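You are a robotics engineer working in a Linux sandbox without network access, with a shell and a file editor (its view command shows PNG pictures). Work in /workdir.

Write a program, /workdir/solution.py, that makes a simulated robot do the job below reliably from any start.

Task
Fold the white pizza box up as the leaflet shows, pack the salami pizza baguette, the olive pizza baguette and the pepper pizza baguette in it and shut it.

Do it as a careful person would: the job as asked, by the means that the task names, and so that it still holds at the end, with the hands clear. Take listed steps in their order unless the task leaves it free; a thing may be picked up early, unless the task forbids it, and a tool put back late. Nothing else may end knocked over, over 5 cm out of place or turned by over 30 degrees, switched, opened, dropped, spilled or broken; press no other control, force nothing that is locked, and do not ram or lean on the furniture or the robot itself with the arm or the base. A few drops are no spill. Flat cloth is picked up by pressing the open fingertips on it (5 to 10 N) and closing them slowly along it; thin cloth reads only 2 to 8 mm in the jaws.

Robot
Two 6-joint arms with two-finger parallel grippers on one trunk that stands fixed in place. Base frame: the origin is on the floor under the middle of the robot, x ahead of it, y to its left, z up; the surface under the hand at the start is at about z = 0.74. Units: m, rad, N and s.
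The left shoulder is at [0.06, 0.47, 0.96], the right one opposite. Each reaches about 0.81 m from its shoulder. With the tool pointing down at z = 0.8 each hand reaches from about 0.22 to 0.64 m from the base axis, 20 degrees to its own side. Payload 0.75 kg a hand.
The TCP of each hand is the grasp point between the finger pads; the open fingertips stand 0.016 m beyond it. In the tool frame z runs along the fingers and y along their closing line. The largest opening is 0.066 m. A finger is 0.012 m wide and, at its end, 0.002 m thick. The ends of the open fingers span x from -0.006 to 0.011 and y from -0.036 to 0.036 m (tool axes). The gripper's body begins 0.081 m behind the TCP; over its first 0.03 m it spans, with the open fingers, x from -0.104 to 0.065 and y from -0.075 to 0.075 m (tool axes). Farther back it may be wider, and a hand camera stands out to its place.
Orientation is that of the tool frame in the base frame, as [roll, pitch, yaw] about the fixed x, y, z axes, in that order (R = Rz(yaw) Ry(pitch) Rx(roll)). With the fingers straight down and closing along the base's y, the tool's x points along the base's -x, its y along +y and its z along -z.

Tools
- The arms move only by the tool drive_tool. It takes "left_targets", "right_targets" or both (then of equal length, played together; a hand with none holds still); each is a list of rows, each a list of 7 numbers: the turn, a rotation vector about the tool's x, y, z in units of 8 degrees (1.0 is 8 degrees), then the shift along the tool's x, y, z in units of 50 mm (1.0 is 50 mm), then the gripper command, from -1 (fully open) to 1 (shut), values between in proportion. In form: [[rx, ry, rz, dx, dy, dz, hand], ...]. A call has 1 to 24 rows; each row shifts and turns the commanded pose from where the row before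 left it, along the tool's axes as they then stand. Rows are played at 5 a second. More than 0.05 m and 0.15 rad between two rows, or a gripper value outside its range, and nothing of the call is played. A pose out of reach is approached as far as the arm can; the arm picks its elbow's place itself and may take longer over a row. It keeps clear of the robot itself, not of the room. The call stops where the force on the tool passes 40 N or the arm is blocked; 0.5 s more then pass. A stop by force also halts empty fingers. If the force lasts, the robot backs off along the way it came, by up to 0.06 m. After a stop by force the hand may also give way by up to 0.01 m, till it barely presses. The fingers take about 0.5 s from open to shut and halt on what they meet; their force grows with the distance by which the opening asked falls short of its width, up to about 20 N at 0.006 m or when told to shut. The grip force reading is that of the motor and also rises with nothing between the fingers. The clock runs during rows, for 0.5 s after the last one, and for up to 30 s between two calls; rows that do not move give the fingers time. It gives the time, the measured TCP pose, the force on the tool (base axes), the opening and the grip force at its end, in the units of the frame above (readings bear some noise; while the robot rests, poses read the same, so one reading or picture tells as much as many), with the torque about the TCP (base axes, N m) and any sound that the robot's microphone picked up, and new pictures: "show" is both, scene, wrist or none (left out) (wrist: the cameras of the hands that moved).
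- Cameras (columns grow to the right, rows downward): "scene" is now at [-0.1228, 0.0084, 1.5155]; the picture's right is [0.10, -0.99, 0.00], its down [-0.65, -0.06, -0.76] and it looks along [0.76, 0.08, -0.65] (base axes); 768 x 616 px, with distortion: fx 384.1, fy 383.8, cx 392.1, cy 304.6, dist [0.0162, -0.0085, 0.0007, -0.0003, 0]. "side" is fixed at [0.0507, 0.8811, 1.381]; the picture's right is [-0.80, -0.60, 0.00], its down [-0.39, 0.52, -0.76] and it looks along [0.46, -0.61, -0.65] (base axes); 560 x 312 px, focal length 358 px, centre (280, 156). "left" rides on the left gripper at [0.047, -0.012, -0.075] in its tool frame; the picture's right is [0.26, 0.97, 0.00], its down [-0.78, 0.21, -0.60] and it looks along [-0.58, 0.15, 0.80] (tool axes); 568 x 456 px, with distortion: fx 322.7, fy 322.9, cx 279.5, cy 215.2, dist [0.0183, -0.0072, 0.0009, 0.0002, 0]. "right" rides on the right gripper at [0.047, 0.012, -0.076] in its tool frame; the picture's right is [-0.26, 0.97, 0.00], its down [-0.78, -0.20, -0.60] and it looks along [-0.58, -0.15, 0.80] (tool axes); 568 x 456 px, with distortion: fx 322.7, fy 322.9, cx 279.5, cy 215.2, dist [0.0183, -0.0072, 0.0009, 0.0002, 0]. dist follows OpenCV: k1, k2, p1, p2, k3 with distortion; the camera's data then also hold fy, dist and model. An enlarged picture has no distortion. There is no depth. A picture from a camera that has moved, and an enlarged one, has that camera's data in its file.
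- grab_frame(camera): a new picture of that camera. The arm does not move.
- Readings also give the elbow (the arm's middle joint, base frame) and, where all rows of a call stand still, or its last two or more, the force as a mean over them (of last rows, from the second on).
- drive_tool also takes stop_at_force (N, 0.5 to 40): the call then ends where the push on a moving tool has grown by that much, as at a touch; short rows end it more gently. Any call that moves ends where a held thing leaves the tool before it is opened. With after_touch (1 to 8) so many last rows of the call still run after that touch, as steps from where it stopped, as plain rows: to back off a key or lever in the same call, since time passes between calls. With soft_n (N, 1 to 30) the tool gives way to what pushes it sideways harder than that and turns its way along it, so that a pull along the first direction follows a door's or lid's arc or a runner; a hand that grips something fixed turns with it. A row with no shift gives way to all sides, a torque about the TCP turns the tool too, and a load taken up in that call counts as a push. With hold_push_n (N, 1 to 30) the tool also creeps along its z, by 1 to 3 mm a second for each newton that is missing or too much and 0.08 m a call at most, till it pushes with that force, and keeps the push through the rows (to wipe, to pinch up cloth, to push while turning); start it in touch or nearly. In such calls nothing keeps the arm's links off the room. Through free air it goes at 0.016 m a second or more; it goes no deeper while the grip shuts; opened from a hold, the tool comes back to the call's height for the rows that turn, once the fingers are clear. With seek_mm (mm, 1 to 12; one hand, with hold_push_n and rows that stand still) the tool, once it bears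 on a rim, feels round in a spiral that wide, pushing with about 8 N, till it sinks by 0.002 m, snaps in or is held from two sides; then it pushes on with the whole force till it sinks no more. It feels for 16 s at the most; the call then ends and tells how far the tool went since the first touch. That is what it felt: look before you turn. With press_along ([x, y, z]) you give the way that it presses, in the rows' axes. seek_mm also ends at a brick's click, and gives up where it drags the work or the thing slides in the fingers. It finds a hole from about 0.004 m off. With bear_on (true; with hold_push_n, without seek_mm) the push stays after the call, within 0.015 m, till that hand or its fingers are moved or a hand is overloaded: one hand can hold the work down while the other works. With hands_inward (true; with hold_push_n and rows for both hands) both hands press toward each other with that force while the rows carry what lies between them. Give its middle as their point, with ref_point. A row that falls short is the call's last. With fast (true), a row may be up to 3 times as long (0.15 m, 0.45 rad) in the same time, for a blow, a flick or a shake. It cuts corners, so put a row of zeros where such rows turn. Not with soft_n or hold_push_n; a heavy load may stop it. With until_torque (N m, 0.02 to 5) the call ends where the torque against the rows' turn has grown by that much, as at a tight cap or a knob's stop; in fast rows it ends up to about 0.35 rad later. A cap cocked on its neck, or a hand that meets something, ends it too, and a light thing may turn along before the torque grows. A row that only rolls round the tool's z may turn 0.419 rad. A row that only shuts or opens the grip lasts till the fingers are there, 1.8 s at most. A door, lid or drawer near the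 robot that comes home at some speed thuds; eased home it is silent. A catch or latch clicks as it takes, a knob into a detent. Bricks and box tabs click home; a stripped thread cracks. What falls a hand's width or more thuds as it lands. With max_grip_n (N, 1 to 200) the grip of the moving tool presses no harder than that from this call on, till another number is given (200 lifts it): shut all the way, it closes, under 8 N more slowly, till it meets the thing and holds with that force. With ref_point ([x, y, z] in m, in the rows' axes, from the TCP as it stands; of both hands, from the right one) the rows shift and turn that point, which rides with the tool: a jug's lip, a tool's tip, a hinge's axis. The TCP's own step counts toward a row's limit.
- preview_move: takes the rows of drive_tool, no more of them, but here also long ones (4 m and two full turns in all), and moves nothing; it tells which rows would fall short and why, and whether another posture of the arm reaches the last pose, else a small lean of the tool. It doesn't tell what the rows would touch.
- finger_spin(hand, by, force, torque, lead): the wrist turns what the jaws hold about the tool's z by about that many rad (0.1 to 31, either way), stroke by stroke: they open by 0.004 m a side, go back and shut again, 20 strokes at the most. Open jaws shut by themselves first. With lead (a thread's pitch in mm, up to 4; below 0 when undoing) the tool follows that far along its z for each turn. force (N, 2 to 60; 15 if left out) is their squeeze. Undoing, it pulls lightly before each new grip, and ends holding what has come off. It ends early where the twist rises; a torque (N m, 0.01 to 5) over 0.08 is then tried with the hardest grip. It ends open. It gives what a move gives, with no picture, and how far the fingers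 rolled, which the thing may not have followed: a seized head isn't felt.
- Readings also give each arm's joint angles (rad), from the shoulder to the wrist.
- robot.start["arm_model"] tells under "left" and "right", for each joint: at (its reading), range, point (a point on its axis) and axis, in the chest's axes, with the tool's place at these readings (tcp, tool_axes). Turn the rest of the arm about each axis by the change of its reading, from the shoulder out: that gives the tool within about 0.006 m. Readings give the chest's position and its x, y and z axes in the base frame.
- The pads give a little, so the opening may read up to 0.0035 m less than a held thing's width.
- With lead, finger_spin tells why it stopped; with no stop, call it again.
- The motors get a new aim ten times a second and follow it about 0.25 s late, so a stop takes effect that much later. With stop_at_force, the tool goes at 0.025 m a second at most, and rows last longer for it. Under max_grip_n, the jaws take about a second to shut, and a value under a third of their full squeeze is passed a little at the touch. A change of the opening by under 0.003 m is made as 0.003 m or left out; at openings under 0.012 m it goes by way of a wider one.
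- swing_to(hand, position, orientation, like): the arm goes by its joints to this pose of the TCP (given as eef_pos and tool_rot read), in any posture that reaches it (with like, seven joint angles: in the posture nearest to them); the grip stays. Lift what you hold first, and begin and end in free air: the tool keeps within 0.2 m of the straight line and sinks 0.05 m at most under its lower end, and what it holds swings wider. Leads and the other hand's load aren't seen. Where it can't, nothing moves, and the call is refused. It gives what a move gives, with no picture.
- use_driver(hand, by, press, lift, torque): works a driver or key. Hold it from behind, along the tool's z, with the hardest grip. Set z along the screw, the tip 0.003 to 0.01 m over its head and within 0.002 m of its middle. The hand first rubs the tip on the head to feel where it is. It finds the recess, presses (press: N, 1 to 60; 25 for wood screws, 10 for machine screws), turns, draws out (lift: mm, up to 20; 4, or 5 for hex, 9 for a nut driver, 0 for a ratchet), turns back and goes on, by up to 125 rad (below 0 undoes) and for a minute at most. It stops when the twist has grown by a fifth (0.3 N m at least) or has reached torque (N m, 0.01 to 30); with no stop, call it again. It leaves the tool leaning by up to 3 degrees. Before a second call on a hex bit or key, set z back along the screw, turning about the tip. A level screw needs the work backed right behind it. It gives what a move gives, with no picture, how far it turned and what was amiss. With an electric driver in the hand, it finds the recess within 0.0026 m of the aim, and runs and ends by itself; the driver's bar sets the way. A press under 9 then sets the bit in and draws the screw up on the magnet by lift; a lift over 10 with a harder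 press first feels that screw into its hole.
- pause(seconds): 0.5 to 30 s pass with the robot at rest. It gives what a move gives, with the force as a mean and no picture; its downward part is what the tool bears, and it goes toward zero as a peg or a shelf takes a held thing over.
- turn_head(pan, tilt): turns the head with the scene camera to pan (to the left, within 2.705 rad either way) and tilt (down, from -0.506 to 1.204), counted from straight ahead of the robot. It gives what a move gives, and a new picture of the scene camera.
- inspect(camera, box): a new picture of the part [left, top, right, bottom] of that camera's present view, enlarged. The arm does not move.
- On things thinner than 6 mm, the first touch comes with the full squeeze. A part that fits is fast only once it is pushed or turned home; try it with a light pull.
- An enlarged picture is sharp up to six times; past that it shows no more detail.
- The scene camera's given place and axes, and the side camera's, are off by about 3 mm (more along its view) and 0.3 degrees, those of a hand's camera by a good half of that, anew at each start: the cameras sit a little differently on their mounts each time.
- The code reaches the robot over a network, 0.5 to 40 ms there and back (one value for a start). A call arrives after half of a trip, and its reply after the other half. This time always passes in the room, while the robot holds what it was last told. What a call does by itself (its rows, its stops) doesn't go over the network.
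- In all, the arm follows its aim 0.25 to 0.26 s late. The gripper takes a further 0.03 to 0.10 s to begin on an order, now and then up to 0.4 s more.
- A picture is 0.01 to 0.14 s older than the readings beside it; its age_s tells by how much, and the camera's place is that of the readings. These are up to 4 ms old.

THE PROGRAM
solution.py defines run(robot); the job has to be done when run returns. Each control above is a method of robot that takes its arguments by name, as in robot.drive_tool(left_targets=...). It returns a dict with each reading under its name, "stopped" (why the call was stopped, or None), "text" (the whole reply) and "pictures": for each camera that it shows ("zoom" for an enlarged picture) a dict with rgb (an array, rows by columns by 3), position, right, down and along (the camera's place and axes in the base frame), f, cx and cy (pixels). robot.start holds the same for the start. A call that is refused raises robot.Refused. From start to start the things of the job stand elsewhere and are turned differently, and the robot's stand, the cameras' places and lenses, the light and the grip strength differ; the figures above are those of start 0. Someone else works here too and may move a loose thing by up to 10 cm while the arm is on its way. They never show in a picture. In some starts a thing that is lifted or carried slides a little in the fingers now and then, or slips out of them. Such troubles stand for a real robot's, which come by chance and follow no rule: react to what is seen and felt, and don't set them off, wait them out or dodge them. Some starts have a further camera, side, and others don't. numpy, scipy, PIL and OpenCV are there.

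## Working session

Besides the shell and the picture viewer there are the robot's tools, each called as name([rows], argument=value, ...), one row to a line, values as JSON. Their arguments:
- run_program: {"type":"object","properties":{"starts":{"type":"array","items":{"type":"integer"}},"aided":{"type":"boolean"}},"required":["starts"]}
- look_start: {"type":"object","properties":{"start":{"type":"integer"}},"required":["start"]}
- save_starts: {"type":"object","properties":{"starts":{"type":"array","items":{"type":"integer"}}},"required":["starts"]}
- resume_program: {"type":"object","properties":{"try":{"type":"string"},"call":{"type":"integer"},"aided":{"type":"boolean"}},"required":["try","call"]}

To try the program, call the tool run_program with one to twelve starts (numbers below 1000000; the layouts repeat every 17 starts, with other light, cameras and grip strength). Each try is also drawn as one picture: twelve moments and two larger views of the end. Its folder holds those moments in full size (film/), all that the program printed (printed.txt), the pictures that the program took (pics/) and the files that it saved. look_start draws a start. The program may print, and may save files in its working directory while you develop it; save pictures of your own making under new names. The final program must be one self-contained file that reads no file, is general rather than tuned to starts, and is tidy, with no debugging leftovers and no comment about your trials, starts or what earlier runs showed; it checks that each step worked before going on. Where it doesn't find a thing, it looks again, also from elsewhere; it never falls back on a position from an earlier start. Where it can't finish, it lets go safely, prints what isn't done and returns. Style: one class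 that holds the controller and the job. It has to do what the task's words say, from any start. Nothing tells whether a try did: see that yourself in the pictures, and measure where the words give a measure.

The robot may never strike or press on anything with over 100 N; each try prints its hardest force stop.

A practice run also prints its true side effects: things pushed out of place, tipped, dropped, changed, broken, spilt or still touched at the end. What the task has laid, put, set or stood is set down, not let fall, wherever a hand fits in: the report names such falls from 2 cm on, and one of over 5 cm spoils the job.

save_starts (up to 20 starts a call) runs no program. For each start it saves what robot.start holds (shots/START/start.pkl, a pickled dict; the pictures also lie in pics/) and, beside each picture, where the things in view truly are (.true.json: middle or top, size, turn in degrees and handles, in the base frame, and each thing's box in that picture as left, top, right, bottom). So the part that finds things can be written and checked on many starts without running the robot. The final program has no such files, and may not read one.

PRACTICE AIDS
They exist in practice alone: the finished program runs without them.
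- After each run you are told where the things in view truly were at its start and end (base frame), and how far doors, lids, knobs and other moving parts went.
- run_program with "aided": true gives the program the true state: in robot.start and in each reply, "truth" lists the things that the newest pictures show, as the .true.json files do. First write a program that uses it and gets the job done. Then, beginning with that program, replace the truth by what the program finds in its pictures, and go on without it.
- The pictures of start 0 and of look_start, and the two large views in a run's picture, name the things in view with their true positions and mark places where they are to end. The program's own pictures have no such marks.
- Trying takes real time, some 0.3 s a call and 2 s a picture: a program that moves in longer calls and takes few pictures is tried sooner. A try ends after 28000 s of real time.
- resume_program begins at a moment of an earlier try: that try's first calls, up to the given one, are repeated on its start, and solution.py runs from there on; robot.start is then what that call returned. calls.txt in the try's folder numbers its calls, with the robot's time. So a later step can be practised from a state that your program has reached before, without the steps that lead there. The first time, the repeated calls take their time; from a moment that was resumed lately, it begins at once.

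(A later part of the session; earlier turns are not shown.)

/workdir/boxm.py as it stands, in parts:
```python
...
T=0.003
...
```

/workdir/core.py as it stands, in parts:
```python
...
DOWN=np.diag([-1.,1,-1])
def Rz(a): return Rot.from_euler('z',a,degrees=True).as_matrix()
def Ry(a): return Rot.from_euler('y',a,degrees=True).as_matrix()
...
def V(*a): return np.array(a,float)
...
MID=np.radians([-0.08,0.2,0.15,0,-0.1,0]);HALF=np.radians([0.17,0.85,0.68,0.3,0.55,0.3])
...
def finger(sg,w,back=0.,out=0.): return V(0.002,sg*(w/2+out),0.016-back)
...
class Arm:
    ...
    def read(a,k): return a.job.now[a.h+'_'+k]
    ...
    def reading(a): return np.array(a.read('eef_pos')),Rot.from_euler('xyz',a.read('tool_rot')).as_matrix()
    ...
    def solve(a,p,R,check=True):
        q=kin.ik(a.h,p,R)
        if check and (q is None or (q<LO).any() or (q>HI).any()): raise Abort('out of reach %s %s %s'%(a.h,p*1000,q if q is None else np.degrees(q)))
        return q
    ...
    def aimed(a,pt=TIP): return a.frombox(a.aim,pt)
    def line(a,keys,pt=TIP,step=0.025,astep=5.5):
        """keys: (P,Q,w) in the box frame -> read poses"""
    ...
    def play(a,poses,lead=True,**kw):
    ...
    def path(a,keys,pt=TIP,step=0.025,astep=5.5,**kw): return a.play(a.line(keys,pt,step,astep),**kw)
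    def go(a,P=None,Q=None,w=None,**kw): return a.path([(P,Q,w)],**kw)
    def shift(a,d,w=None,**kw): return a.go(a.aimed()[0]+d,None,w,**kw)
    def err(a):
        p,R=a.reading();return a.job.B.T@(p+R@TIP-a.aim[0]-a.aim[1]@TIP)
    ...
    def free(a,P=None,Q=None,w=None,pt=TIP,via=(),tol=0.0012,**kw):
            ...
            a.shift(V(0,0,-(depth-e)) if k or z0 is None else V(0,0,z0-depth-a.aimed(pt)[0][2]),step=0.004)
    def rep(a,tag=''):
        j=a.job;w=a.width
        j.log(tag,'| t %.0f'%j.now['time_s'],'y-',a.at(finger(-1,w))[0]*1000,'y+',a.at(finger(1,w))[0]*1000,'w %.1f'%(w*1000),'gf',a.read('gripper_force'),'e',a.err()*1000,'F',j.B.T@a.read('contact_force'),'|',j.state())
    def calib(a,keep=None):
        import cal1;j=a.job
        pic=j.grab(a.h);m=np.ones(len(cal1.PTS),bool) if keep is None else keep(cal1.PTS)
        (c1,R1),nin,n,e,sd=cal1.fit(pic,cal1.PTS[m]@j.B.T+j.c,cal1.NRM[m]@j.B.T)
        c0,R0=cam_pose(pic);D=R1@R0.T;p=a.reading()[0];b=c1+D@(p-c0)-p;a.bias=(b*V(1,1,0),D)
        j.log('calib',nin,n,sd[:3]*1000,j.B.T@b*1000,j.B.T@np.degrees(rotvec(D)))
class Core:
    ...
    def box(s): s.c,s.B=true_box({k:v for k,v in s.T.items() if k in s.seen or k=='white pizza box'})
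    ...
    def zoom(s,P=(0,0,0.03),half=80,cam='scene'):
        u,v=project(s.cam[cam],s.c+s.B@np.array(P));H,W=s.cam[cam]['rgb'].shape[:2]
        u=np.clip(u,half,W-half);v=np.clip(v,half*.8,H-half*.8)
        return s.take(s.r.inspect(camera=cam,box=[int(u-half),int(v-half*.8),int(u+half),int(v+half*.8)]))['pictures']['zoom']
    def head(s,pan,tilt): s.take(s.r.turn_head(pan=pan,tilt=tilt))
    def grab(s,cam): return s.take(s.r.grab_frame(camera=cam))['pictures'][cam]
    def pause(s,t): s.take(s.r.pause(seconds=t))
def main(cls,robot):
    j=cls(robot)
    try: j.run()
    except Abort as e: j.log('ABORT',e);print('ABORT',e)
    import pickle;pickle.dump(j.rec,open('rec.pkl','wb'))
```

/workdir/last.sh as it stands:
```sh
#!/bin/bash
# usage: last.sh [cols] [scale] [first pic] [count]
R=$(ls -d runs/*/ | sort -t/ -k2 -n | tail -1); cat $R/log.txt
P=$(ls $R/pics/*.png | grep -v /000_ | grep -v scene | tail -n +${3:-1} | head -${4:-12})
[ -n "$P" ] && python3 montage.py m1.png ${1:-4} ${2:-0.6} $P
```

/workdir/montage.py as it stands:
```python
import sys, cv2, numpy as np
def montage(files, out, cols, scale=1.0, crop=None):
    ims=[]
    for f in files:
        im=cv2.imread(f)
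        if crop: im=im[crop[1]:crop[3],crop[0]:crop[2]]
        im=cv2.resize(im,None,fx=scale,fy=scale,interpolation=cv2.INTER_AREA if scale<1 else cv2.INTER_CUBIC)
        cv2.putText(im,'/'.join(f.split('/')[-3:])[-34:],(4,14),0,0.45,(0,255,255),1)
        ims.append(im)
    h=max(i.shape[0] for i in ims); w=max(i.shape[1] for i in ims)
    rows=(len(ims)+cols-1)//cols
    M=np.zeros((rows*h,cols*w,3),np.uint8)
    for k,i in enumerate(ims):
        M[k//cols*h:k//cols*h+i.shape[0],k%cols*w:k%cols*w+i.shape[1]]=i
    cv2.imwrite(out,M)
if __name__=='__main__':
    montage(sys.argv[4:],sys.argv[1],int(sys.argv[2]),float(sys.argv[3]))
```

View /workdir/m1.png

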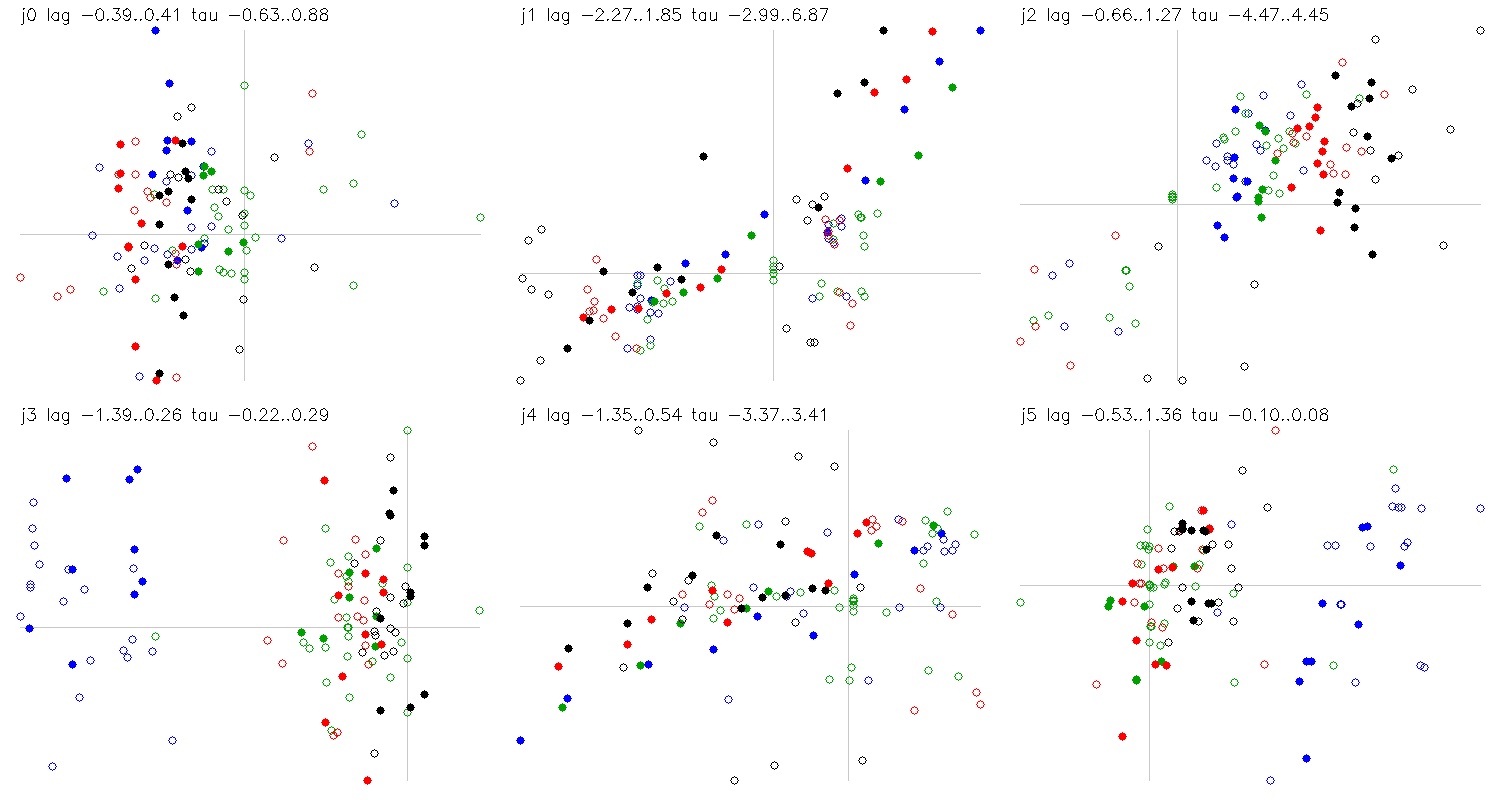

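```bash
cd /workdir && cat > id5.py <<'EOF'
import pickle,sys,kin,numpy as np
np.set_printoptions(precision=2,suppress=True,linewidth=170)
rec=pickle.load(open(sys.argv[1],'rb'))
rows=[]
for t,arms in rec[4:]:
    qc,q,W,way,(p,R)=arms[0];q=kin.ik('left',p,R)
    rows.append((t,p[2]-0.759,qc-q,kin.jac('left',q),W,q,way,np.hypot(p[0]-.06,p[1]-.47)))
for r in rows[28:58]:
    J=r[3];print('%.0f z%5.1f r%.2f'%(r[0],r[1]*1000,r[7]),'lag',np.degrees(r[2][[0,1,2,4]]),'F',r[4][:3],'T',r[4][3:],'tau3',np.linalg.lstsq(np.linalg.pinv(J[:3].T)[:,:3],r[4][:3],rcond=None)[0])
for name,M in [('pinvJp',lambda J:np.linalg.pinv(J[:3].T)),('full',lambda J:np.linalg.inv(J.T)[:3]),('first3',lambda J:np.c_[np.linalg.inv(J[:3,:3].T),np.zeros((3,3))])]:
  for sel in ('free','all'):
    A=[];b=[]
    for r in rows:
        if sel=='free' and r[1]<0.001: continue
        m=M(r[3]);A.append(np.c_[m*r[2],m[:,1:3],m[:,1:3]*r[7]]);b.append(r[4][:3])
    A=np.vstack(A);b=np.hstack(b);x=np.linalg.lstsq(A,b,rcond=1e-6)[0];print(name,sel,x,(A@x-b).reshape(-1,3).std(0))
EOF
python3 id5.py runs/011_start2/rec.pkl
```

```text
34 z 11.9 r0.32 lag [-0.09 -1.1   0.16  0.3 ] F [ 3.9  0.3 -6.6] T [ 0.02 -0.28 -0.02] tau3 [-0.06  1.59 -1.14]
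35 z 53.1 r0.32 lag [-0.22 -1.1  -0.45  0.21] F [-1.4 -0.5 -5.9] T [ 0.   -0.26  0.05] tau3 [0.17 2.   1.93]
38 z 48.3 r0.36 lag [ 0.2   0.58 -0.18 -0.08] F [-7.   5.5  1.4] T [-0.22 -0.26  0.  ] tau3 [-0.5   0.22  4.45]
38 z 47.1 r0.36 lag [ 0.02  0.54  0.5  -0.2 ] F [ 2.2 -1.4  3.5] T [0.18 0.19 0.01] tau3 [ 0.03 -1.5  -2.13]
39 z 46.6 r0.36 lag [-0.24  0.54  0.38  0.36] F [-1.1  0.   2.3] T [-0.11 -0.26 -0.04] tau3 [ 0.24 -0.75  0.03]
40 z 46.8 r0.36 lag [-0.16  0.43 -0.2   0.01] F [-4.9  3.3  1.8] T [-0.04  0.03  0.05] tau3 [-0.14 -0.15  2.81]
41 z 49.0 r0.38 lag [-0.15  0.79 -0.28  0.  ] F [-7.6  3.5  1.4] T [-0.09 -0.21 -0.02] tau3 [0.29 0.16 4.14]
42 z 47.0 r0.36 lag [ 0.19 -1.22  0.77 -0.61] F [ 8.1 -4.1 -3.8] T [0.11 0.26 0.  ] tau3 [-0.25  0.62 -4.09]
43 z 47.3 r0.35 lag [-0.12 -1.04  0.54 -0.42] F [ 8.  -4.4 -3.8] T [ 0.17  0.19 -0.02] tau3 [ 0.06  0.57 -4.16]
44 z 47.9 r0.36 lag [ 0.41  0.82 -0.6   0.45] F [-6.9  4.5  1. ] T [-0.07 -0.28 -0.06] tau3 [-0.15  0.33  4.22]
45 z 66.1 r0.36 lag [ 0.19 -1.19 -0.21 -0.04] F [-1.6  0.3 -6.1] T [-0.11 -0.25 -0.02] tau3 [0.24 2.3  2.13]
46 z 49.0 r0.36 lag [ 0.14  0.78  0.43 -0.06] F [ 2.6 -0.9  3.9] T [ 0.14  0.21 -0.01] tau3 [-0.23 -1.64 -2.27]
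48 z 10.1 r0.36 lag [-0.    0.94  0.47 -0.56] F [ 2.7 -1.8  3.7] T [0.13 0.21 0.02] tau3 [ 0.06 -1.78 -2.48]
49 z  6.7 r0.36 lag [ 0.    0.76  0.38 -0.29] F [ 1.8 -1.7  4.2] T [0.13 0.28 0.  ] tau3 [ 0.21 -1.86 -2.11]
50 z  5.2 r0.36 lag [-0.04  0.81  0.43 -0.56] F [-0.1 -0.4  2.8] T [ 0.12  0.24 -0.02] tau3 [ 0.16 -1.03 -0.57]
50 z  3.1 r0.36 lag [-0.03  0.79  0.45 -0.55] F [ 2.  -1.1  3.9] T [ 0.09  0.26 -0.01] tau3 [-0.03 -1.74 -1.97]
51 z  1.1 r0.36 lag [-0.04  0.81  0.4  -0.53] F [ 0.6 -1.   3.2] T [0.15 0.25 0.05] tau3 [ 0.22 -1.31 -1.14]
52 z  0.1 r0.36 lag [-0.06  0.97  0.41 -0.69] F [0.4 0.5 8.1] T [0.18 0.3  0.04] tau3 [-0.26 -2.95 -1.48]
53 z  0.0 r0.36 lag [-0.08  1.3   0.34 -0.85] F [-3.5  1.8 12.4] T [0.25 0.28 0.05] tau3 [ 0.1  -3.93  0.  ]
53 z  0.0 r0.36 lag [-0.07  1.61  0.35 -1.18] F [-6.2  4.5 19.9] T [0.3  0.35 0.01] tau3 [-0.27 -6.11  0.74]
54 z  0.0 r0.36 lag [-0.08 -0.19  0.34 -0.42] F [-1.4  0.3  3.1] T [ 0.   -0.26  0.01] tau3 [ 0.18 -0.93  0.21]
55 z  0.1 r0.36 lag [-0.03 -0.5   0.36 -0.33] F [ 1.  -0.8 -1.1] T [-0.02 -0.02 -0.01] tau3 [ 0.07  0.21 -0.52]
56 z  0.2 r0.36 lag [-0.   -0.81  0.37  0.12] F [ 5.2 -3.2 -4.8] T [-0.01  0.01 -0.01] tau3 [ 0.03  0.86 -2.56]
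56 z  0.5 r0.36 lag [-0.07 -1.06  0.35  0.35] F [ 6.  -2.7 -6.5] T [-0.14 -0.22  0.01] tau3 [-0.31  1.41 -2.5 ]
57 z  2.9 r0.36 lag [-0.04 -0.97  0.29  0.31] F [ 6.2 -3.1 -5.7] T [-0.14 -0.24  0.  ] tau3 [-0.21  1.09 -2.84]
58 z  4.4 r0.36 lag [-0.04 -1.04  0.27  0.4 ] F [ 6.8 -3.9 -5.5] T [-0.15 -0.23  0.02] tau3 [-0.06  0.9  -3.38]
58 z  6.7 r0.36 lag [-0.05 -0.98  0.25  0.37] F [ 5.5 -3.  -6.4] T [-0.16 -0.21  0.02] tau3 [-0.1   1.46 -2.32]
59 z  9.0 r0.36 lag [-0.06 -0.91  0.2   0.34] F [ 5.2 -2.5 -5.9] T [-0.12 -0.23  0.  ] tau3 [-0.21  1.37 -2.12]
60 z  9.9 r0.36 lag [-0.07 -1.08  0.2   0.51] F [ 4.9 -2.9 -5.9] T [-0.15 -0.2  -0.03] tau3 [-0.01  1.38 -2.08]
61 z 11.5 r0.36 lag [ 0.   -1.13  0.17  0.3 ] F [ 2.3 -1.6 -5.7] T [-0.13 -0.22  0.  ] tau3 [ 0.08  1.7  -0.51]
pinvJp free [ -31.58  -76.44 -411.06   15.97 -176.99   -0.     -0.13   -3.96   -0.03   12.54] [3.07 1.59 1.58]
pinvJp all [ -18.77  -93.83 -409.46   22.92 -209.26    0.     -0.35   -3.06   -0.72   10.25] [3.09 1.61 2.8 ]
full free [ -19.51  -80.86 -110.36 -304.17  -22.61   -7.55    1.03   -2.27   -2.65    6.79] [2.51 1.3  0.93]
full all [  -4.98  -94.59  -81.83 -822.22  -96.09  -11.49   -0.06   -2.41   -0.84    7.06] [3.45 1.69 2.64]
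first3 free [ -18.67  -77.97 -161.29   -0.      0.      0.      0.16   -3.47   -1.3     9.51] [2.83 1.46 2.63]
first3 all [  -0.86 -102.69 -143.14   -0.      0.      0.      0.22   -2.67   -3.04    7.19] [3.04 1.55 3.94]
```

```bash
cd /workdir && python3 - <<'EOF'
s=open('core.py').read()
s=s.replace("""    def rep(a,tag=''):""","""    def push(a,poses,force,way=(0,0,-1),**kw):
        u=a.sent[1].T@a.job.B@np.array(way,float)
        return a.play(poses,hold_push_n=force,press_along=[float(x) for x in u],**kw)
    def still(a,n,w=None): return [(*a.aim,a.w if w is None else w)]*n
    def rebase(a):
        \"\"\"take the present error as an offset of the commanded place\"\"\"
        e=a.job.B@a.err();a.aim=(a.aim[0]+e,a.aim[1]);a.sent=(a.sent[0]+e,a.sent[1]);q=a.solve(*a.aim,check=False);a.ext=a.ext+q-a.q;a.q=q
    def rep(a,tag=''):""")
open('core.py','w').write(s)
EOF
cat > solution.py <<'EOF'
import sys; sys.path.insert(0,'/workdir')
from core import *
Q0=Rz(-90)@DOWN
class J(Core):
    def drag(s,dx):
        a=s.L;Q=Q0
        a.free((-0.02,0.1,0.007),Q,0.03);a.push(a.still(5),6);a.push(a.line([(a.aimed()[0]+s.B.T@V(dx,0,0),None,None)],step=0.006),6);a.rep('drag');a.shift(V(0,0,0.04));a.rebase();s.box()
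    def stage(s,sg,w,phi0,phi1,wc,force=12,sq=9,X=0.099):
        a=s.L;pt=finger(-sg,w)
        a.free((sg*X,0,0.008),Ry(-sg*phi0)@Q0,w,pt=pt,tol=0.002)
        a.push(a.still(6),force);a.rep('push')
        a.push(a.still(2,wc),force,max_grip_n=sq);a.rep('shut')
        for phi in np.linspace(phi0,phi1,3)[1:]:
            pt=finger(-sg,a.width,out=0.002)
            a.push(a.line([(None,Ry(-sg*phi)@Q0,wc)],pt,astep=2),force);a.rep('roll %d'%phi)
        P=a.aimed(pt)[0];w0=a.width
        a.shift(V(0,0,0.012));a.go(P+V(0,0,0.014),Ry(-sg*(phi1-12))@Q0,pt=pt)
        a.w=w0
        a.go(P+V(0,0,0.02),Ry(-sg*(phi1-12))@Q0,0.063,pt=finger(-sg,0.063,out=0.002),step=0.005)
        a.go(P+V(0,0,0.03),Q0,0.063,pt=finger(-sg,0.063,out=0.002));a.rebase();a.rep('open');s.box()
    def lift(s,sg):
        a=s.L;w=0.063
        a.free((sg*0.128,0,0.09),Q0,w)
        a.free((sg*0.098,0,0.04),Q0,w,pt=finger(-sg,w));a.calib()
        s.stage(sg,w,-2.5,20,0.048)
        s.stage(sg,w,0,42,0.04)
        s.zoom((sg*.1,0,0.03))
        s.stage(sg,0.055,0,24,0.02,X=0.101)
        s.zoom((sg*.1,0,0.03))
        w=0.045
        a.free((sg*0.103,0,0.010),Q0,w,pt=finger(-sg,w),tol=0.002)
        for w in (0.03,0.02,0.01,0):
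            a.go((sg*0.104,0,0.010),Q0,w,pt=finger(-sg,w),max_grip_n=20,step=0.003);a.rep('close')
        a.play(a.still(1));a.rep('closed');s.grab('left')
        pt=V(0.002,0,0.016+0.0085)
        for phi in (10,20,30):
            a.go(None,Ry(-sg*phi)@Q0,0,pt=pt,astep=2.5);a.rep('over %d'%phi)
        a.go(None,Ry(-sg*5)@Q0,0,pt=pt);a.rep('back');a.go(w=0.03);a.rep('open')
        a.shift(V(0,0,0.08));s.pause(3);a.rep('away');s.zoom((sg*.1,0,0.03));s.box()
    def run(s):
        s.R.free((0.3,-0.35,0.3),DOWN)
        s.head(0.45,0.9);s.box();a=s.L
        s.drag(-0.055)
        s.lift(1)
        s.lift(-1)
def run(robot): main(J,robot)
EOF
```

```text
(no output)
```

run_program(starts=[2], aided=true)

```text
start 2: the program ran to its end; ended at 177 s after 124 calls; force stops 0; side effects: none; picture: runs/012_start2/film.png
truly, at the start (base frame, m): white pizza box middle [0.461, 0.281, 0.741], turned -3.0 degrees; salami pizza baguette middle [0.536, -0.107, 0.754], turned 87.0 degrees; white pizza box inside top [0.461, 0.283, 0.743], turned -3.0 degrees; olive pizza baguette middle [0.456, -0.097, 0.754], turned 85.0 degrees; pepper pizza baguette middle [0.377, -0.086, 0.754], turned 83.0 degrees; white pizza box left side middle [0.33, 0.287, 0.741], turned to 0.0 degrees (shut 90.0, open 0.0); white pizza box front wall middle [0.455, 0.15, 0.741], turned to -0.0 degrees (shut 90.0, open 0.0); white pizza box left front ear middle [0.324, 0.155, 0.741], turned to -0.0 degrees (shut 90.0, open 0.0); white pizza box wall top middle [0.454, 0.122, 0.741], turned to -0.0 degrees (shut 90.0, open 0.0); white pizza box left back ear middle [0.336, 0.418, 0.741], turned to 0.0 degrees (shut 90.0, open 0.0); white pizza box back wall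 middle [0.467, 0.412, 0.741], turned to 0.0 degrees (shut 90.0, open 0.0); baking tray middle [0.456, -0.097, 0.746], turned 85.0 degrees; white pizza box inner wall middle [0.453, 0.095, 0.741], turned to 0.0 degrees (shut 90.0, open 0.0); white pizza box right side middle [0.592, 0.275, 0.741], turned to 0.0 degrees (shut 90.0, open 0.0); white pizza box right front ear middle [0.586, 0.143, 0.741], turned to -0.0 degrees (shut 90.0, open 0.0); white pizza box right back ear middle [0.598, 0.406, 0.741], turned to 0.0 degrees (shut 90.0, open 0.0)
truly, at the end (base frame, m): white pizza box middle [0.497, 0.271, 0.741], turned -3.0 degrees; salami pizza baguette middle [0.536, -0.107, 0.754], turned 87.0 degrees; white pizza box inside top [0.497, 0.273, 0.743], turned -3.0 degrees; olive pizza baguette middle [0.456, -0.097, 0.754], turned 85.0 degrees; pepper pizza baguette middle [0.377, -0.086, 0.754], turned 83.0 degrees; white pizza box left side middle [0.367, 0.278, 0.748], turned to 15.2 degrees (shut 90.0, open 0.0); white pizza box left back ear middle [0.374, 0.409, 0.748], turned to 0.2 degrees (shut 90.0, open 0.0); white pizza box left front ear middle [0.359, 0.146, 0.748], turned to 0.1 degrees (shut 90.0, open 0.0); white pizza box front wall middle [0.489, 0.14, 0.742], turned to 0.0 degrees (shut 90.0, open 0.0); white pizza box back wall middle [0.504, 0.402, 0.742], turned to 0.0 degrees (shut 90.0, open 0.0); white pizza box wall top middle [0.488, 0.112, 0.742], turned to -0.0 degrees (shut 90.0, open 0.0); white pizza box inner wall middle [0.486, 0.085, 0.742], turned to -0.0 degrees (shut 90.0, open 0.0); white pizza box left lid wing middle [0.39, 0.538, 0.742], turned to 0.7 degrees (shut 90.0, open 0.0); white pizza box right side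 middle [0.628, 0.264, 0.742], turned to 0.7 degrees (shut 90.0, open 0.0); white pizza box lid middle [0.511, 0.528, 0.742], turned to -0.0 degrees (shut 90.0, open 0.0); white pizza box right back ear middle [0.635, 0.394, 0.742], turned to 0.4 degrees (shut 90.0, open 0.0)
truly, parts that move: white pizza box left side turns from 90 (shut) to 0 (open) degrees: 0 at the start, 0 to 43.7 on the way, 15.2 at the end; white pizza box front wall turns from 90 (shut) to 0 (open) degrees: -0 at the start, -0 to 0.3 on the way, 0 at the end; white pizza box left front ear turns from 90 (shut) to 0 (open) degrees: -0 at the start, -0 to 0.1 on the way, 0.1 at the end; white pizza box wall top turns from 90 (shut) to 0 (open) degrees: -0 at the start, -0 to -0 on the way, -0 at the end; white pizza box left back ear turns from 90 (shut) to 0 (open) degrees: 0 at the start, 0 to 0.2 on the way, 0.2 at the end; white pizza box back wall turns from 90 (shut) to 0 (open) degrees: 0 at the start, 0 to 0.1 on the way, 0 at the end; white pizza box inner wall turns from 90 (shut) to 0 (open) degrees: 0 at the start, 0 to 0 on the way, -0 at the end; white pizza box right side turns from 90 (shut) to 0 (open) degrees: 0 at the start, 0 to 0.7 on the way, 0.7 at the end
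```

```bash
cd /workdir && ./last.sh 4 0.5
```

```text
drag | t 18 y- [-72.7  94.6   3. ] y+ [-44.   94.4   4.8] w 28.8 gf 0.1 e [16.6 -2.9 -3.1] F [12.7 -0.1  9.1] | box -43 -3 1 y-2 t0 
calib 121 125 [0.6 0.8 1.2] [-1.4  0.1  3. ] [-0.1 -0.7 -1.3]
push | t 28 y- [100.2   0.5   3. ] y+ [161.    1.    0.2] w 60.8 gf 0.0 e [ 0.1  0.7 -5. ] F [-20.2   5.7  16.6] | box -0 -0 1 y-2 t0 
shut | t 34 y- [106.4  -1.    2.9] y+ [159.1  -0.6   0.7] w 52.8 gf 8.5 e [ 2.3 -0.8 -4.8] F [-7.4  2.3 14.4] | box 5 -1 1 y-2 t0 
roll 8 | t 36 y- [116.9  -4.    2.8] y+ [165.9  -3.9  12.5] w 50.0 gf 0.0 e [11.2 -3.9 -4.5] F [ 2.8 -0.3 11.8] | box 14 -3 1 y-3 t0 
roll 20 | t 38 y- [118.8  -3.9   2.8] y+ [162.1  -3.9  20.5] w 46.8 gf 0.1 e [11.6 -3.9 -5.7] F [ 1.1  0.  15.3] | box 15 -3 1 y-3 t0 
open | t 42 y- [106.4   0.2   7.2] y+ [169.4   0.4   7.4] w 63.0 gf 0.2 e [ 0. -0.  0.] F [-13.3   4.6   2.2] | box 6 0 1 y-4 t0 
push | t 44 y- [99.3 -1.3  2.7] y+ [163.7  -1.8   2.7] w 64.4 gf 3.2 e [ 0.9 -1.6 -5.3] F [-14.6   4.3  16.8] | box 1 0 1 y-4 t0 
shut | t 47 y- [113.5  -2.8   2.8] y+ [154.4  -3.1   3.1] w 40.9 gf 1.9 e [ 3.4 -3.  -5. ] F [-11.8   4.6  12.9] | box 15 -3 1 y-3 t0 
roll 21 | t 50 y- [123.5  -4.2   2.6] y+ [160.3  -4.1  18.4] w 40.0 gf 0.0 e [12.8 -4.1 -5.6] F [ 1.3 -0.4 14.8] | box 24 -5 1 y-3 t0 
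roll 42 | t 52 y- [129.   -5.4   5.4] y+ [156.1  -4.4  32.8] w 38.6 gf 0.2 e [17.7 -4.9 -3.8] F [-2.7  2.4 13.8] | box 27 -6 1 y-3 t0 
open | t 57 y- [113.8  -0.9   3.1] y+ [176.4  -1.5   3.3] w 62.6 gf 0.1 e [-0.  0.  0.] F [-11.6   4.4   2.9] | box 17 -2 1 y-4 t0 
push | t 62 y- [111.9  -2.4   2.8] y+ [167.   -2.5   5.4] w 55.2 gf 0.8 e [10.9 -2.5 -3.9] F [-3.4  0.5  6.4] | box 0 -1 1 y-4 t0 
shut | t 64 y- [129.9  -3.6   2.9] y+ [150.3  -3.6   3.9] w 20.4 gf 1.7 e [11.4 -3.6 -4.6] F [-8.1  2.4 10. ] | box 16 -3 1 y-3 t0 
roll 12 | t 66 y- [130.5  -3.4   2.5] y+ [150.   -3.5   7.7] w 20.2 gf 1.3 e [11.9 -3.5 -5.5] F [ 2.4 -2.3 14.3] | box 16 -3 1 y-3 t0 
roll 24 | t 68 y- [132.3  -3.5   2.6] y+ [149.7  -3.6  11.4] w 19.5 gf 0.1 e [13.5 -3.6 -6. ] F [ 0.6 -1.4 14.7] | box 18 -2 1 y-3 t0 
open | t 72 y- [118.2  -1.4   3. ] y+ [181.1  -1.8   3.2] w 62.9 gf 0.0 e [ 0.  0. -0.] F [-16.    4.    4.8] | box 6 -0 1 y-4 t0 
close | t 75 y- [104.8   0.    9.5] y+ [134.8  -0.2   9.5] w 30.0 gf 0.1 e [ 0.7 -0.1 -0.5] F [15.8 -4.8 -2.7] | box -2 1 2 y-4 t0 
close | t 76 y- [105.5   1.3   9.3] y+ [125.5   1.1   9.3] w 20.0 gf 0.1 e [ 1.4  1.2 -0.7] F [15.2 -4.5 -4.3] | box -2 1 2 y-4 t0 
close | t 77 y- [105.1  -0.1  10.2] y+ [115.2  -0.2  10.2] w 10.1 gf 0.1 e [ 1.1 -0.2  0.2] F [14.7 -5.1 -4.2] | box -2 1 2 y-4 t0 
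close | t 78 y- [105.    0.   10.2] y+ [105.    0.   10.2] w 0.0 gf 8.0 e [1.  0.  0.2] F [14.3 -5.8 -3.3] | box -2 1 2 y-4 t0 
closed | t 79 y- [104.9   0.   10.2] y+ [104.9   0.   10.2] w 0.0 gf 8.1 e [0.9 0.  0.2] F [14.  -4.4 -4.2] | box -2 1 2 y-4 t0 
over 10 | t 80 y- [104.   -1.1  11.1] y+ [104.   -1.1  11.1] w 0.0 gf 8.1 e [ 1.5 -1.1  1.3] F [12.5 -3.5 -3.8] | box -2 1 2 y-4 t0 
over 20 | t 82 y- [103.4  -1.8  11.7] y+ [103.4  -1.8  11.7] w 0.0 gf 7.7 e [ 2.3 -1.8  2.2] F [10.8 -4.5 -4.3] | box -2 1 2 y-4 t0 
over 30 | t 83 y- [103.   -3.   12.1] y+ [103.   -3.   12.1] w 0.0 gf 8.4 e [ 3.3 -3.   3.3] F [ 8.4 -5.2 -5.1] | box -2 1 2 y-4 t0 
back | t 84 y- [104.4   0.7   9.3] y+ [104.4   0.7   9.3] w 0.0 gf 8.3 e [ 1.1  0.7 -0.7] F [-11.1   3.5   2.3] | box -2 1 2 y-4 t0 
open | t 86 y- [89.1  1.3  8. ] y+ [119.    0.9  10.5] w 30.0 gf 0.1 e [ 0.8  1.1 -0.7] F [-7.7  2.2  2.3] | box -2 1 2 y-4 t0 
away | t 91 y- [89.9  2.4 90.9] y+ [119.8   2.   93.5] w 30.0 gf 0.1 e [1.6 2.2 2.2] F [ 0.4  0.4 -3.9] | box -2 1 2 y-4 t0 
calib 174 184 [0.4 0.5 0.7] [-2.  -1.3  1.8] [-0.3 -0.5 -1.5]
push | t 104 y- [-160.3    0.5   -0.2] y+ [-98.5  -0.2   2.7] w 61.9 gf 0.0 e [ 1.4  0.3 -5.3] F [-3.7  3.2 14.9] | box 1 -1 1 y-4 t0 
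shut | t 110 y- [-156.7    0.6    0. ] y+ [-100.5   -0.3    2.8] w 56.3 gf 8.8 e [ 2.2  0.3 -5.1] F [ 0.7  1.5 11.5] | box 0 -1 1 y-4 t0 
roll 8 | t 112 y- [-151.7   -3.3   11.1] y+ [-96.8  -4.    3.6] w 55.4 gf 8.5 e [ 6.2 -3.5 -5.2] F [-9.5  5.7 17.1] | box 4 -3 1 y-3 t0 LS 13
roll 20 | t 114 y- [-148.5   -3.4   21.9] y+ [-97.   -4.1   4.2] w 54.5 gf 7.8 e [ 6.3 -3.6 -5.1] F [-9.5  4.2 16.3] | box 4 -3 1 y-3 t0 LS 26
open | t 118 y- [-164.5   -1.3   26. ] y+ [-101.2   -2.3   26.4] w 63.3 gf 0.0 e [-0. -0.  0.] F [ 7.3 -4.3 -4.2] | box 6 -3 1 y-3 t0 LS 7
push | t 121 y- [-155.8   -2.4    1.1] y+ [-93.5  -3.3   2.6] w 62.3 gf 0.1 e [ 6.2 -2.7 -6.1] F [-9.   4.5 14.7] | box 4 -2 1 y-3 t0 LS 7
shut | t 126 y- [-153.4   -2.9    1.5] y+ [-94.5  -3.7   2.9] w 58.9 gf 7.9 e [ 6.9 -3.2 -5.8] F [-6.9  4.1 10.7] | box 3 -2 1 y-3 t0 LS 7
roll 21 | t 130 y- [-148.2   -3.1   23.2] y+ [-94.4  -4.    4.3] w 57.0 gf 7.6 e [ 7.4 -3.4 -5.6] F [-8.7  2.9 15.5] | box 3 -2 1 y-3 t0 LS 32
roll 42 | t 133 y- [-136.3   -2.7   36.2] y+ [-102.3   -3.4    6.1] w 45.4 gf 8.3 e [ 3.5 -2.8 -7.7] F [-8.3  2.1 16.8] | box 7 -1 1 y-3 t0 LS 43
open | t 137 y- [-167.1    1.9   24.2] y+ [-103.7    0.9   24. ] w 63.4 gf 0.0 e [-0.  0.  0.] F [ 6.6 -3.6 -3.4] | box 6 -1 1 y-3 t0 LS 17
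push | t 141 y- [-149.1   -4.5    0.9] y+ [-94.5  -4.9   2.9] w 54.6 gf 0.0 e [ 7.  -4.6 -6.2] F [-9.1  6.9 22. ] | box 7 -1 1 y-2 t0 LS 16
shut | t 147 y- [-147.1   -4.4    1. ] y+ [-95.2  -4.8   3. ] w 51.9 gf 8.5 e [ 7.6 -4.5 -6.1] F [-3.3  1.  13.5] | box 6 -2 1 y-2 t0 LS 16
roll 12 | t 149 y- [-145.3   -4.3   12.6] y+ [-97.5  -5.    3.5] w 48.7 gf 7.9 e [ 6.7 -4.5 -5.8] F [-8.6  4.  15.3] | box 7 -1 1 y-2 t0 LS 31
roll 24 | t 151 y- [-141.7   -4.5   22.4] y+ [-99.1  -5.1   4.5] w 46.2 gf 6.4 e [ 6.  -4.7 -5.7] F [-7.6  2.2 14.2] | box 7 -1 1 y-2 t0 LS 44
open | t 156 y- [-165.5    0.5   26.9] y+ [-102.9   -0.8   27.1] w 62.7 gf 0.1 e [0. 0. 0.] F [ 7.4 -4.6 -4.2] | box 8 2 2 y-3 t0 LS 19 RS 1
close | t 161 y- [-133.2   -1.2   10.5] y+ [-103.5   -1.6   10.9] w 29.7 gf 0.6 e [ 0.8 -1.4  0.7] F [-8.1  3.3  1.3] | box 22 5 1 y0 t0 LS 17 RS 1
close | t 162 y- [-124.7   -0.8   11.2] y+ [-104.4   -1.1   11.4] w 20.4 gf 2.0 e [-0.5 -0.9  1.3] F [-7.7  3.1  1.5] | box 31 5 1 y0 t0 LS 17 RS 1
close | t 163 y- [-114.4   -1.6   13.5] y+ [-99.1  -1.8  13.7] w 15.4 gf 13.2 e [ 2.3 -1.7  3.6] F [-9.   4.9  7.5] | box 39 2 1 y-1 t0 LS 20 RS 1
close | t 164 y- [-110.9   -2.1   14. ] y+ [-96.5  -2.3  14.2] w 14.4 gf 22.5 e [ 0.3 -2.2  4.1] F [-8.6  4.7  8.3] | box 43 1 1 y-1 t0 LS 20 RS 1
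closed | t 165 y- [-110.7   -2.2   14. ] y+ [-96.3  -2.4  14.2] w 14.4 gf 22.0 e [ 0.5 -2.3  4.1] F [-9.6  3.4  7.4] | box 43 1 1 y-1 t0 LS 20 RS 1
over 10 | t 167 y- [-102.7   -1.    11.6] y+ [-102.7   -1.    11.6] w 0.0 gf 8.2 e [-0.1 -1.1  1.8] F [-8.7  4.8  4.5] | box 51 0 2 y-2 t0 LS 10 RS 1
over 20 | t 168 y- [-101.6   -0.6   11.6] y+ [-101.6   -0.6   11.6] w 0.0 gf 8.8 e [-0.5 -0.6  2.1] F [-8.5  2.6  3.3] | box 51 0 1 y-2 t0 LS 10 RS 1
over 30 | t 169 y- [-101.1   -0.6   11. ] y+ [-101.1   -0.6   11. ] w 0.0 gf 8.7 e [-1.4 -0.7  2.2] F [-9.3  3.   3.5] | box 51 0 1 y-2 t0 LS 8 RS 1
back | t 171 y- [-103.3   -0.1   11.7] y+ [-103.3   -0.1   11.7] w 0.0 gf 8.1 e [-0.1 -0.2  1.8] F [ 8.1 -3.8 -3.9] | box 49 0 1 y-2 t0 LS 11 RS 1 LW 1
open | t 172 y- [-119.    -0.4   12.8] y+ [-89.1  -1.1  10.5] w 30.0 gf 0.1 e [-0.8 -0.8  1.7] F [ 5.8 -2.9 -4. ] | box 38 -2 1 y-3 t0 LS 15 RS 1 LW 1
away | t 177 y- [-118.9    0.2   94.9] y+ [-89.   -0.4  92.4] w 30.0 gf 0.1 e [-0.7 -0.1  3.7] F [-1.9  0.6 -5.6] | box 38 -2 1 y-3 t0 LS 15 RS 1 LW 1
```

```bash
cd /workdir && cat > solution.py <<'EOF'
import sys; sys.path.insert(0,'/workdir')
from core import *
import pickle
Q0=Rz(-90)@DOWN
class J(Core):
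    def run(s):
        s.R.free((0.3,-0.35,0.3),DOWN)
        s.head(0.45,0.9);s.box();a=s.L;out=[]
        def cmd(q,tag,n=2):
            q0=kin.ik('left',*a.sent)
            a.play([(*kin.fk('left',q0+(q-q0)*k/n),0.03) for k in range(1,n+1)],lead=False)
            r0=a.solve(*a.reading(),check=False);W0=np.r_[a.read('contact_force'),a.read('torque')]
            s.pause(1.5)
            out.append((tag,q,r0,W0,a.solve(*a.reading(),check=False),a.joints,np.r_[a.read('contact_force'),a.read('torque')]))
        for i,(X,Y,Q) in enumerate([(-0.09,0.1,Q0),(0.0,0,Q0),(0.1,-0.05,Q0),(0.1,-0.05,Ry(-40)@Q0)]):
            a.free((X,Y,0.12),Q,0.03);q=a.q.copy();d=np.radians(4)*V(1,1,-1,1,1,1)
            cmd(q+d,(i,'a'),4);cmd(q,(i,'m'),4);cmd(q-d,(i,'b'),4);cmd(q,(i,'p'),4)
            if i==1:
                q=out[-1][4]-MID;cmd(q,(i,'c'),1)
                for j in range(6):
                    for sg in (-1,1): cmd(q+np.eye(6)[j]*HALF*0.5*sg,(i,j,sg),1)
        pickle.dump(out,open('id.pkl','wb'))
def run(robot): main(J,robot)
EOF
```

```text
(no output)
```

run_program(starts=[2])

```text
start 2: the program crashed; ended at 7 s after 5 calls; force stops 0; side effects: none; picture: runs/013_start2/film.png
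truly, at the start (base frame, m): white pizza box middle [0.461, 0.281, 0.741], turned -3.0 degrees; salami pizza baguette middle [0.536, -0.107, 0.754], turned 87.0 degrees; white pizza box inside top [0.461, 0.283, 0.743], turned -3.0 degrees; olive pizza baguette middle [0.456, -0.097, 0.754], turned 85.0 degrees; pepper pizza baguette middle [0.377, -0.086, 0.754], turned 83.0 degrees; white pizza box left side middle [0.33, 0.287, 0.741], turned to 0.0 degrees (shut 90.0, open 0.0); white pizza box front wall middle [0.455, 0.15, 0.741], turned to -0.0 degrees (shut 90.0, open 0.0); white pizza box left front ear middle [0.324, 0.155, 0.741], turned to -0.0 degrees (shut 90.0, open 0.0); white pizza box wall top middle [0.454, 0.122, 0.741], turned to -0.0 degrees (shut 90.0, open 0.0); white pizza box left back ear middle [0.336, 0.418, 0.741], turned to 0.0 degrees (shut 90.0, open 0.0); white pizza box back wall middle [0.467, 0.412, 0.741], turned to 0.0 degrees (shut 90.0, open 0.0); baking tray middle [0.456, -0.097, 0.746], turned 85.0 degrees; white pizza box inner wall middle [0.453, 0.095, 0.741], turned to 0.0 degrees (shut 90.0, open 0.0); white pizza box right side middle [0.592, 0.275, 0.741], turned to 0.0 degrees (shut 90.0, open 0.0); white pizza box right front ear middle [0.586, 0.143, 0.741], turned to -0.0 degrees (shut 90.0, open 0.0); white pizza box right back ear middle [0.598, 0.406, 0.741], turned to 0.0 degrees (shut 90.0, open 0.0)
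truly, at the end (base frame, m): white pizza box middle [0.461, 0.281, 0.741], turned -3.0 degrees; salami pizza baguette middle [0.536, -0.107, 0.754], turned 87.0 degrees; white pizza box inside top [0.461, 0.283, 0.743], turned -3.0 degrees; olive pizza baguette middle [0.456, -0.097, 0.754], turned 85.0 degrees; pepper pizza baguette middle [0.377, -0.086, 0.754], turned 83.0 degrees; white pizza box left side middle [0.33, 0.287, 0.741], turned to 0.0 degrees (shut 90.0, open 0.0); white pizza box front wall middle [0.455, 0.15, 0.741], turned to -0.0 degrees (shut 90.0, open 0.0); white pizza box left front ear middle [0.324, 0.155, 0.741], turned to -0.0 degrees (shut 90.0, open 0.0); blue t-shirt middle [0.49, -0.395, 0.779], its own corners (two of the hem, then the upper outer ends) [[0.409, -0.39, 0.746], [0.485, -0.372, 0.745], [0.506, -0.493, 0.745], [0.429, -0.322, 0.747]], the middle of its top edge [0.582, -0.448, 0.746], 17% lying open; white pizza box wall top middle [0.454, 0.122, 0.741], turned to -0.0 degrees (shut 90.0, open 0.0); white tub middle [0.481, -0.405, 0.777], turned -90.0 degrees; white pizza box left back ear middle [0.336, 0.418, 0.741], turned to 0.0 degrees (shut 90.0, open 0.0); white pizza box back wall middle [0.467, 0.412, 0.741], turned to 0.0 degrees (shut 90.0, open 0.0); white pizza box inner wall middle [0.453, 0.095, 0.741], turned to 0.0 degrees (shut 90.0, open 0.0); white pizza box right side middle [0.592, 0.275, 0.741], turned to 0.0 degrees (shut 90.0, open 0.0); white pizza box right front ear middle [0.586, 0.143, 0.741], turned to -0.0 degrees (shut 90.0, open 0.0)
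truly, parts that move: white pizza box left side turns from 90 (shut) to 0 (open) degrees: 0 at the start, 0 to 0 on the way, 0 at the end; white pizza box front wall turns from 90 (shut) to 0 (open) degrees: -0 at the start, -0 to -0 on the way, -0 at the end; white pizza box left front ear turns from 90 (shut) to 0 (open) degrees: -0 at the start, -0 to -0 on the way, -0 at the end; white pizza box wall top turns from 90 (shut) to 0 (open) degrees: -0 at the start, -0 to -0 on the way, -0 at the end; white pizza box left back ear turns from 90 (shut) to 0 (open) degrees: 0 at the start, 0 to 0 on the way, 0 at the end; white pizza box back wall turns from 90 (shut) to 0 (open) degrees: 0 at the start, 0 to 0 on the way, 0 at the end; white pizza box inner wall turns from 90 (shut) to 0 (open) degrees: 0 at the start, 0 to 0 on the way, 0 at the end; white pizza box right side turns from 90 (shut) to 0 (open) degrees: 0 at the start, 0 to 0 on the way, 0 at the end
Traceback (most recent call last):
  File "solution.py", line 23, in run
    def run(robot): main(J,robot)
                    ~~~~^^^^^^^^^
  File "/workdir/core.py", line 143, in main
    try: j.run()
         ~~~~~^^
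  File "solution.py", line 8, in run
    s.head(0.45,0.9);s.box();a=s.L;out=[]
                     ~~~~~^^
  File "/workdir/core.py", line 128, in box
    def box(s): s.c,s.B=true_box({k:v for k,v in s.T.items() if k in s.seen or k=='white pizza box'})
                        ~~~~~~~~^^^^^^^^^^^^^^^^^^^^^^^^^^^^^^^^^^^^^^^^^^^^^^^^^^^^^^^^^^^^^^^^^^^^^
  File "/workdir/boxm.py", line 57, in true_box
    c=np.array(T_['white pizza box']['centre']);A=[];B=[]
               ~~^^^^^^^^^^^^^^^^^^^
KeyError: 'white pizza box'
```

run_program(starts=[2], aided=true)

```text
start 2: the program ran to its end; ended at 111 s after 72 calls; force stops 0; side effects: none; picture: runs/014_start2/film.png
truly, at the start (base frame, m): white pizza box middle [0.461, 0.281, 0.741], turned -3.0 degrees; salami pizza baguette middle [0.536, -0.107, 0.754], turned 87.0 degrees; white pizza box inside top [0.461, 0.283, 0.743], turned -3.0 degrees; olive pizza baguette middle [0.456, -0.097, 0.754], turned 85.0 degrees; pepper pizza baguette middle [0.377, -0.086, 0.754], turned 83.0 degrees; white pizza box left side middle [0.33, 0.287, 0.741], turned to 0.0 degrees (shut 90.0, open 0.0); white pizza box front wall middle [0.455, 0.15, 0.741], turned to -0.0 degrees (shut 90.0, open 0.0); white pizza box left front ear middle [0.324, 0.155, 0.741], turned to -0.0 degrees (shut 90.0, open 0.0); white pizza box wall top middle [0.454, 0.122, 0.741], turned to -0.0 degrees (shut 90.0, open 0.0); white pizza box left back ear middle [0.336, 0.418, 0.741], turned to 0.0 degrees (shut 90.0, open 0.0); white pizza box back wall middle [0.467, 0.412, 0.741], turned to 0.0 degrees (shut 90.0, open 0.0); baking tray middle [0.456, -0.097, 0.746], turned 85.0 degrees; white pizza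 box inner wall middle [0.453, 0.095, 0.741], turned to 0.0 degrees (shut 90.0, open 0.0); white pizza box right side middle [0.592, 0.275, 0.741], turned to 0.0 degrees (shut 90.0, open 0.0); white pizza box right front ear middle [0.586, 0.143, 0.741], turned to -0.0 degrees (shut 90.0, open 0.0); white pizza box right back ear middle [0.598, 0.406, 0.741], turned to 0.0 degrees (shut 90.0, open 0.0)
truly, at the end (base frame, m): white pizza box middle [0.461, 0.281, 0.741], turned -3.0 degrees; salami pizza baguette middle [0.536, -0.107, 0.754], turned 87.0 degrees; white pizza box inside top [0.461, 0.283, 0.743], turned -3.0 degrees; olive pizza baguette middle [0.456, -0.097, 0.754], turned 85.0 degrees; pepper pizza baguette middle [0.377, -0.086, 0.754], turned 83.0 degrees; white pizza box right side middle [0.592, 0.275, 0.741], turned to 0.0 degrees (shut 90.0, open 0.0); white pizza box right front ear middle [0.586, 0.143, 0.741], turned to -0.0 degrees (shut 90.0, open 0.0); white pizza box front wall middle [0.455, 0.15, 0.741], turned to -0.0 degrees (shut 90.0, open 0.0); white pizza box wall top middle [0.454, 0.122, 0.741], turned to -0.0 degrees (shut 90.0, open 0.0); white pizza box inner wall middle [0.453, 0.095, 0.741], turned to 0.0 degrees (shut 90.0, open 0.0); white pizza box right back ear middle [0.598, 0.406, 0.741], turned to 0.0 degrees (shut 90.0, open 0.0); white pizza box back wall middle [0.467, 0.412, 0.741], turned to 0.0 degrees (shut 90.0, open 0.0); white pizza box left side middle [0.33, 0.287, 0.741], turned to 0.0 degrees (shut 90.0, open 0.0); white pizza box left front ear middle [0.324, 0.155, 0.741], turned to -0.0 degrees (shut 90.0, open 0.0); box leaflet middle [0.83, 0.234, 0.873], turned -88.0 degrees; white pizza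 box left back ear middle [0.336, 0.418, 0.741], turned to 0.0 degrees (shut 90.0, open 0.0)
truly, parts that move: white pizza box left side turns from 90 (shut) to 0 (open) degrees: 0 at the start, 0 to 0 on the way, 0 at the end; white pizza box front wall turns from 90 (shut) to 0 (open) degrees: -0 at the start, -0 to -0 on the way, -0 at the end; white pizza box left front ear turns from 90 (shut) to 0 (open) degrees: -0 at the start, -0 to -0 on the way, -0 at the end; white pizza box wall top turns from 90 (shut) to 0 (open) degrees: -0 at the start, -0 to -0 on the way, -0 at the end; white pizza box left back ear turns from 90 (shut) to 0 (open) degrees: 0 at the start, 0 to 0 on the way, 0 at the end; white pizza box back wall turns from 90 (shut) to 0 (open) degrees: 0 at the start, 0 to 0 on the way, 0 at the end; white pizza box inner wall turns from 90 (shut) to 0 (open) degrees: 0 at the start, 0 to 0 on the way, 0 at the end; white pizza box right side turns from 90 (shut) to 0 (open) degrees: 0 at the start, 0 to 0 on the way, 0 at the end
```

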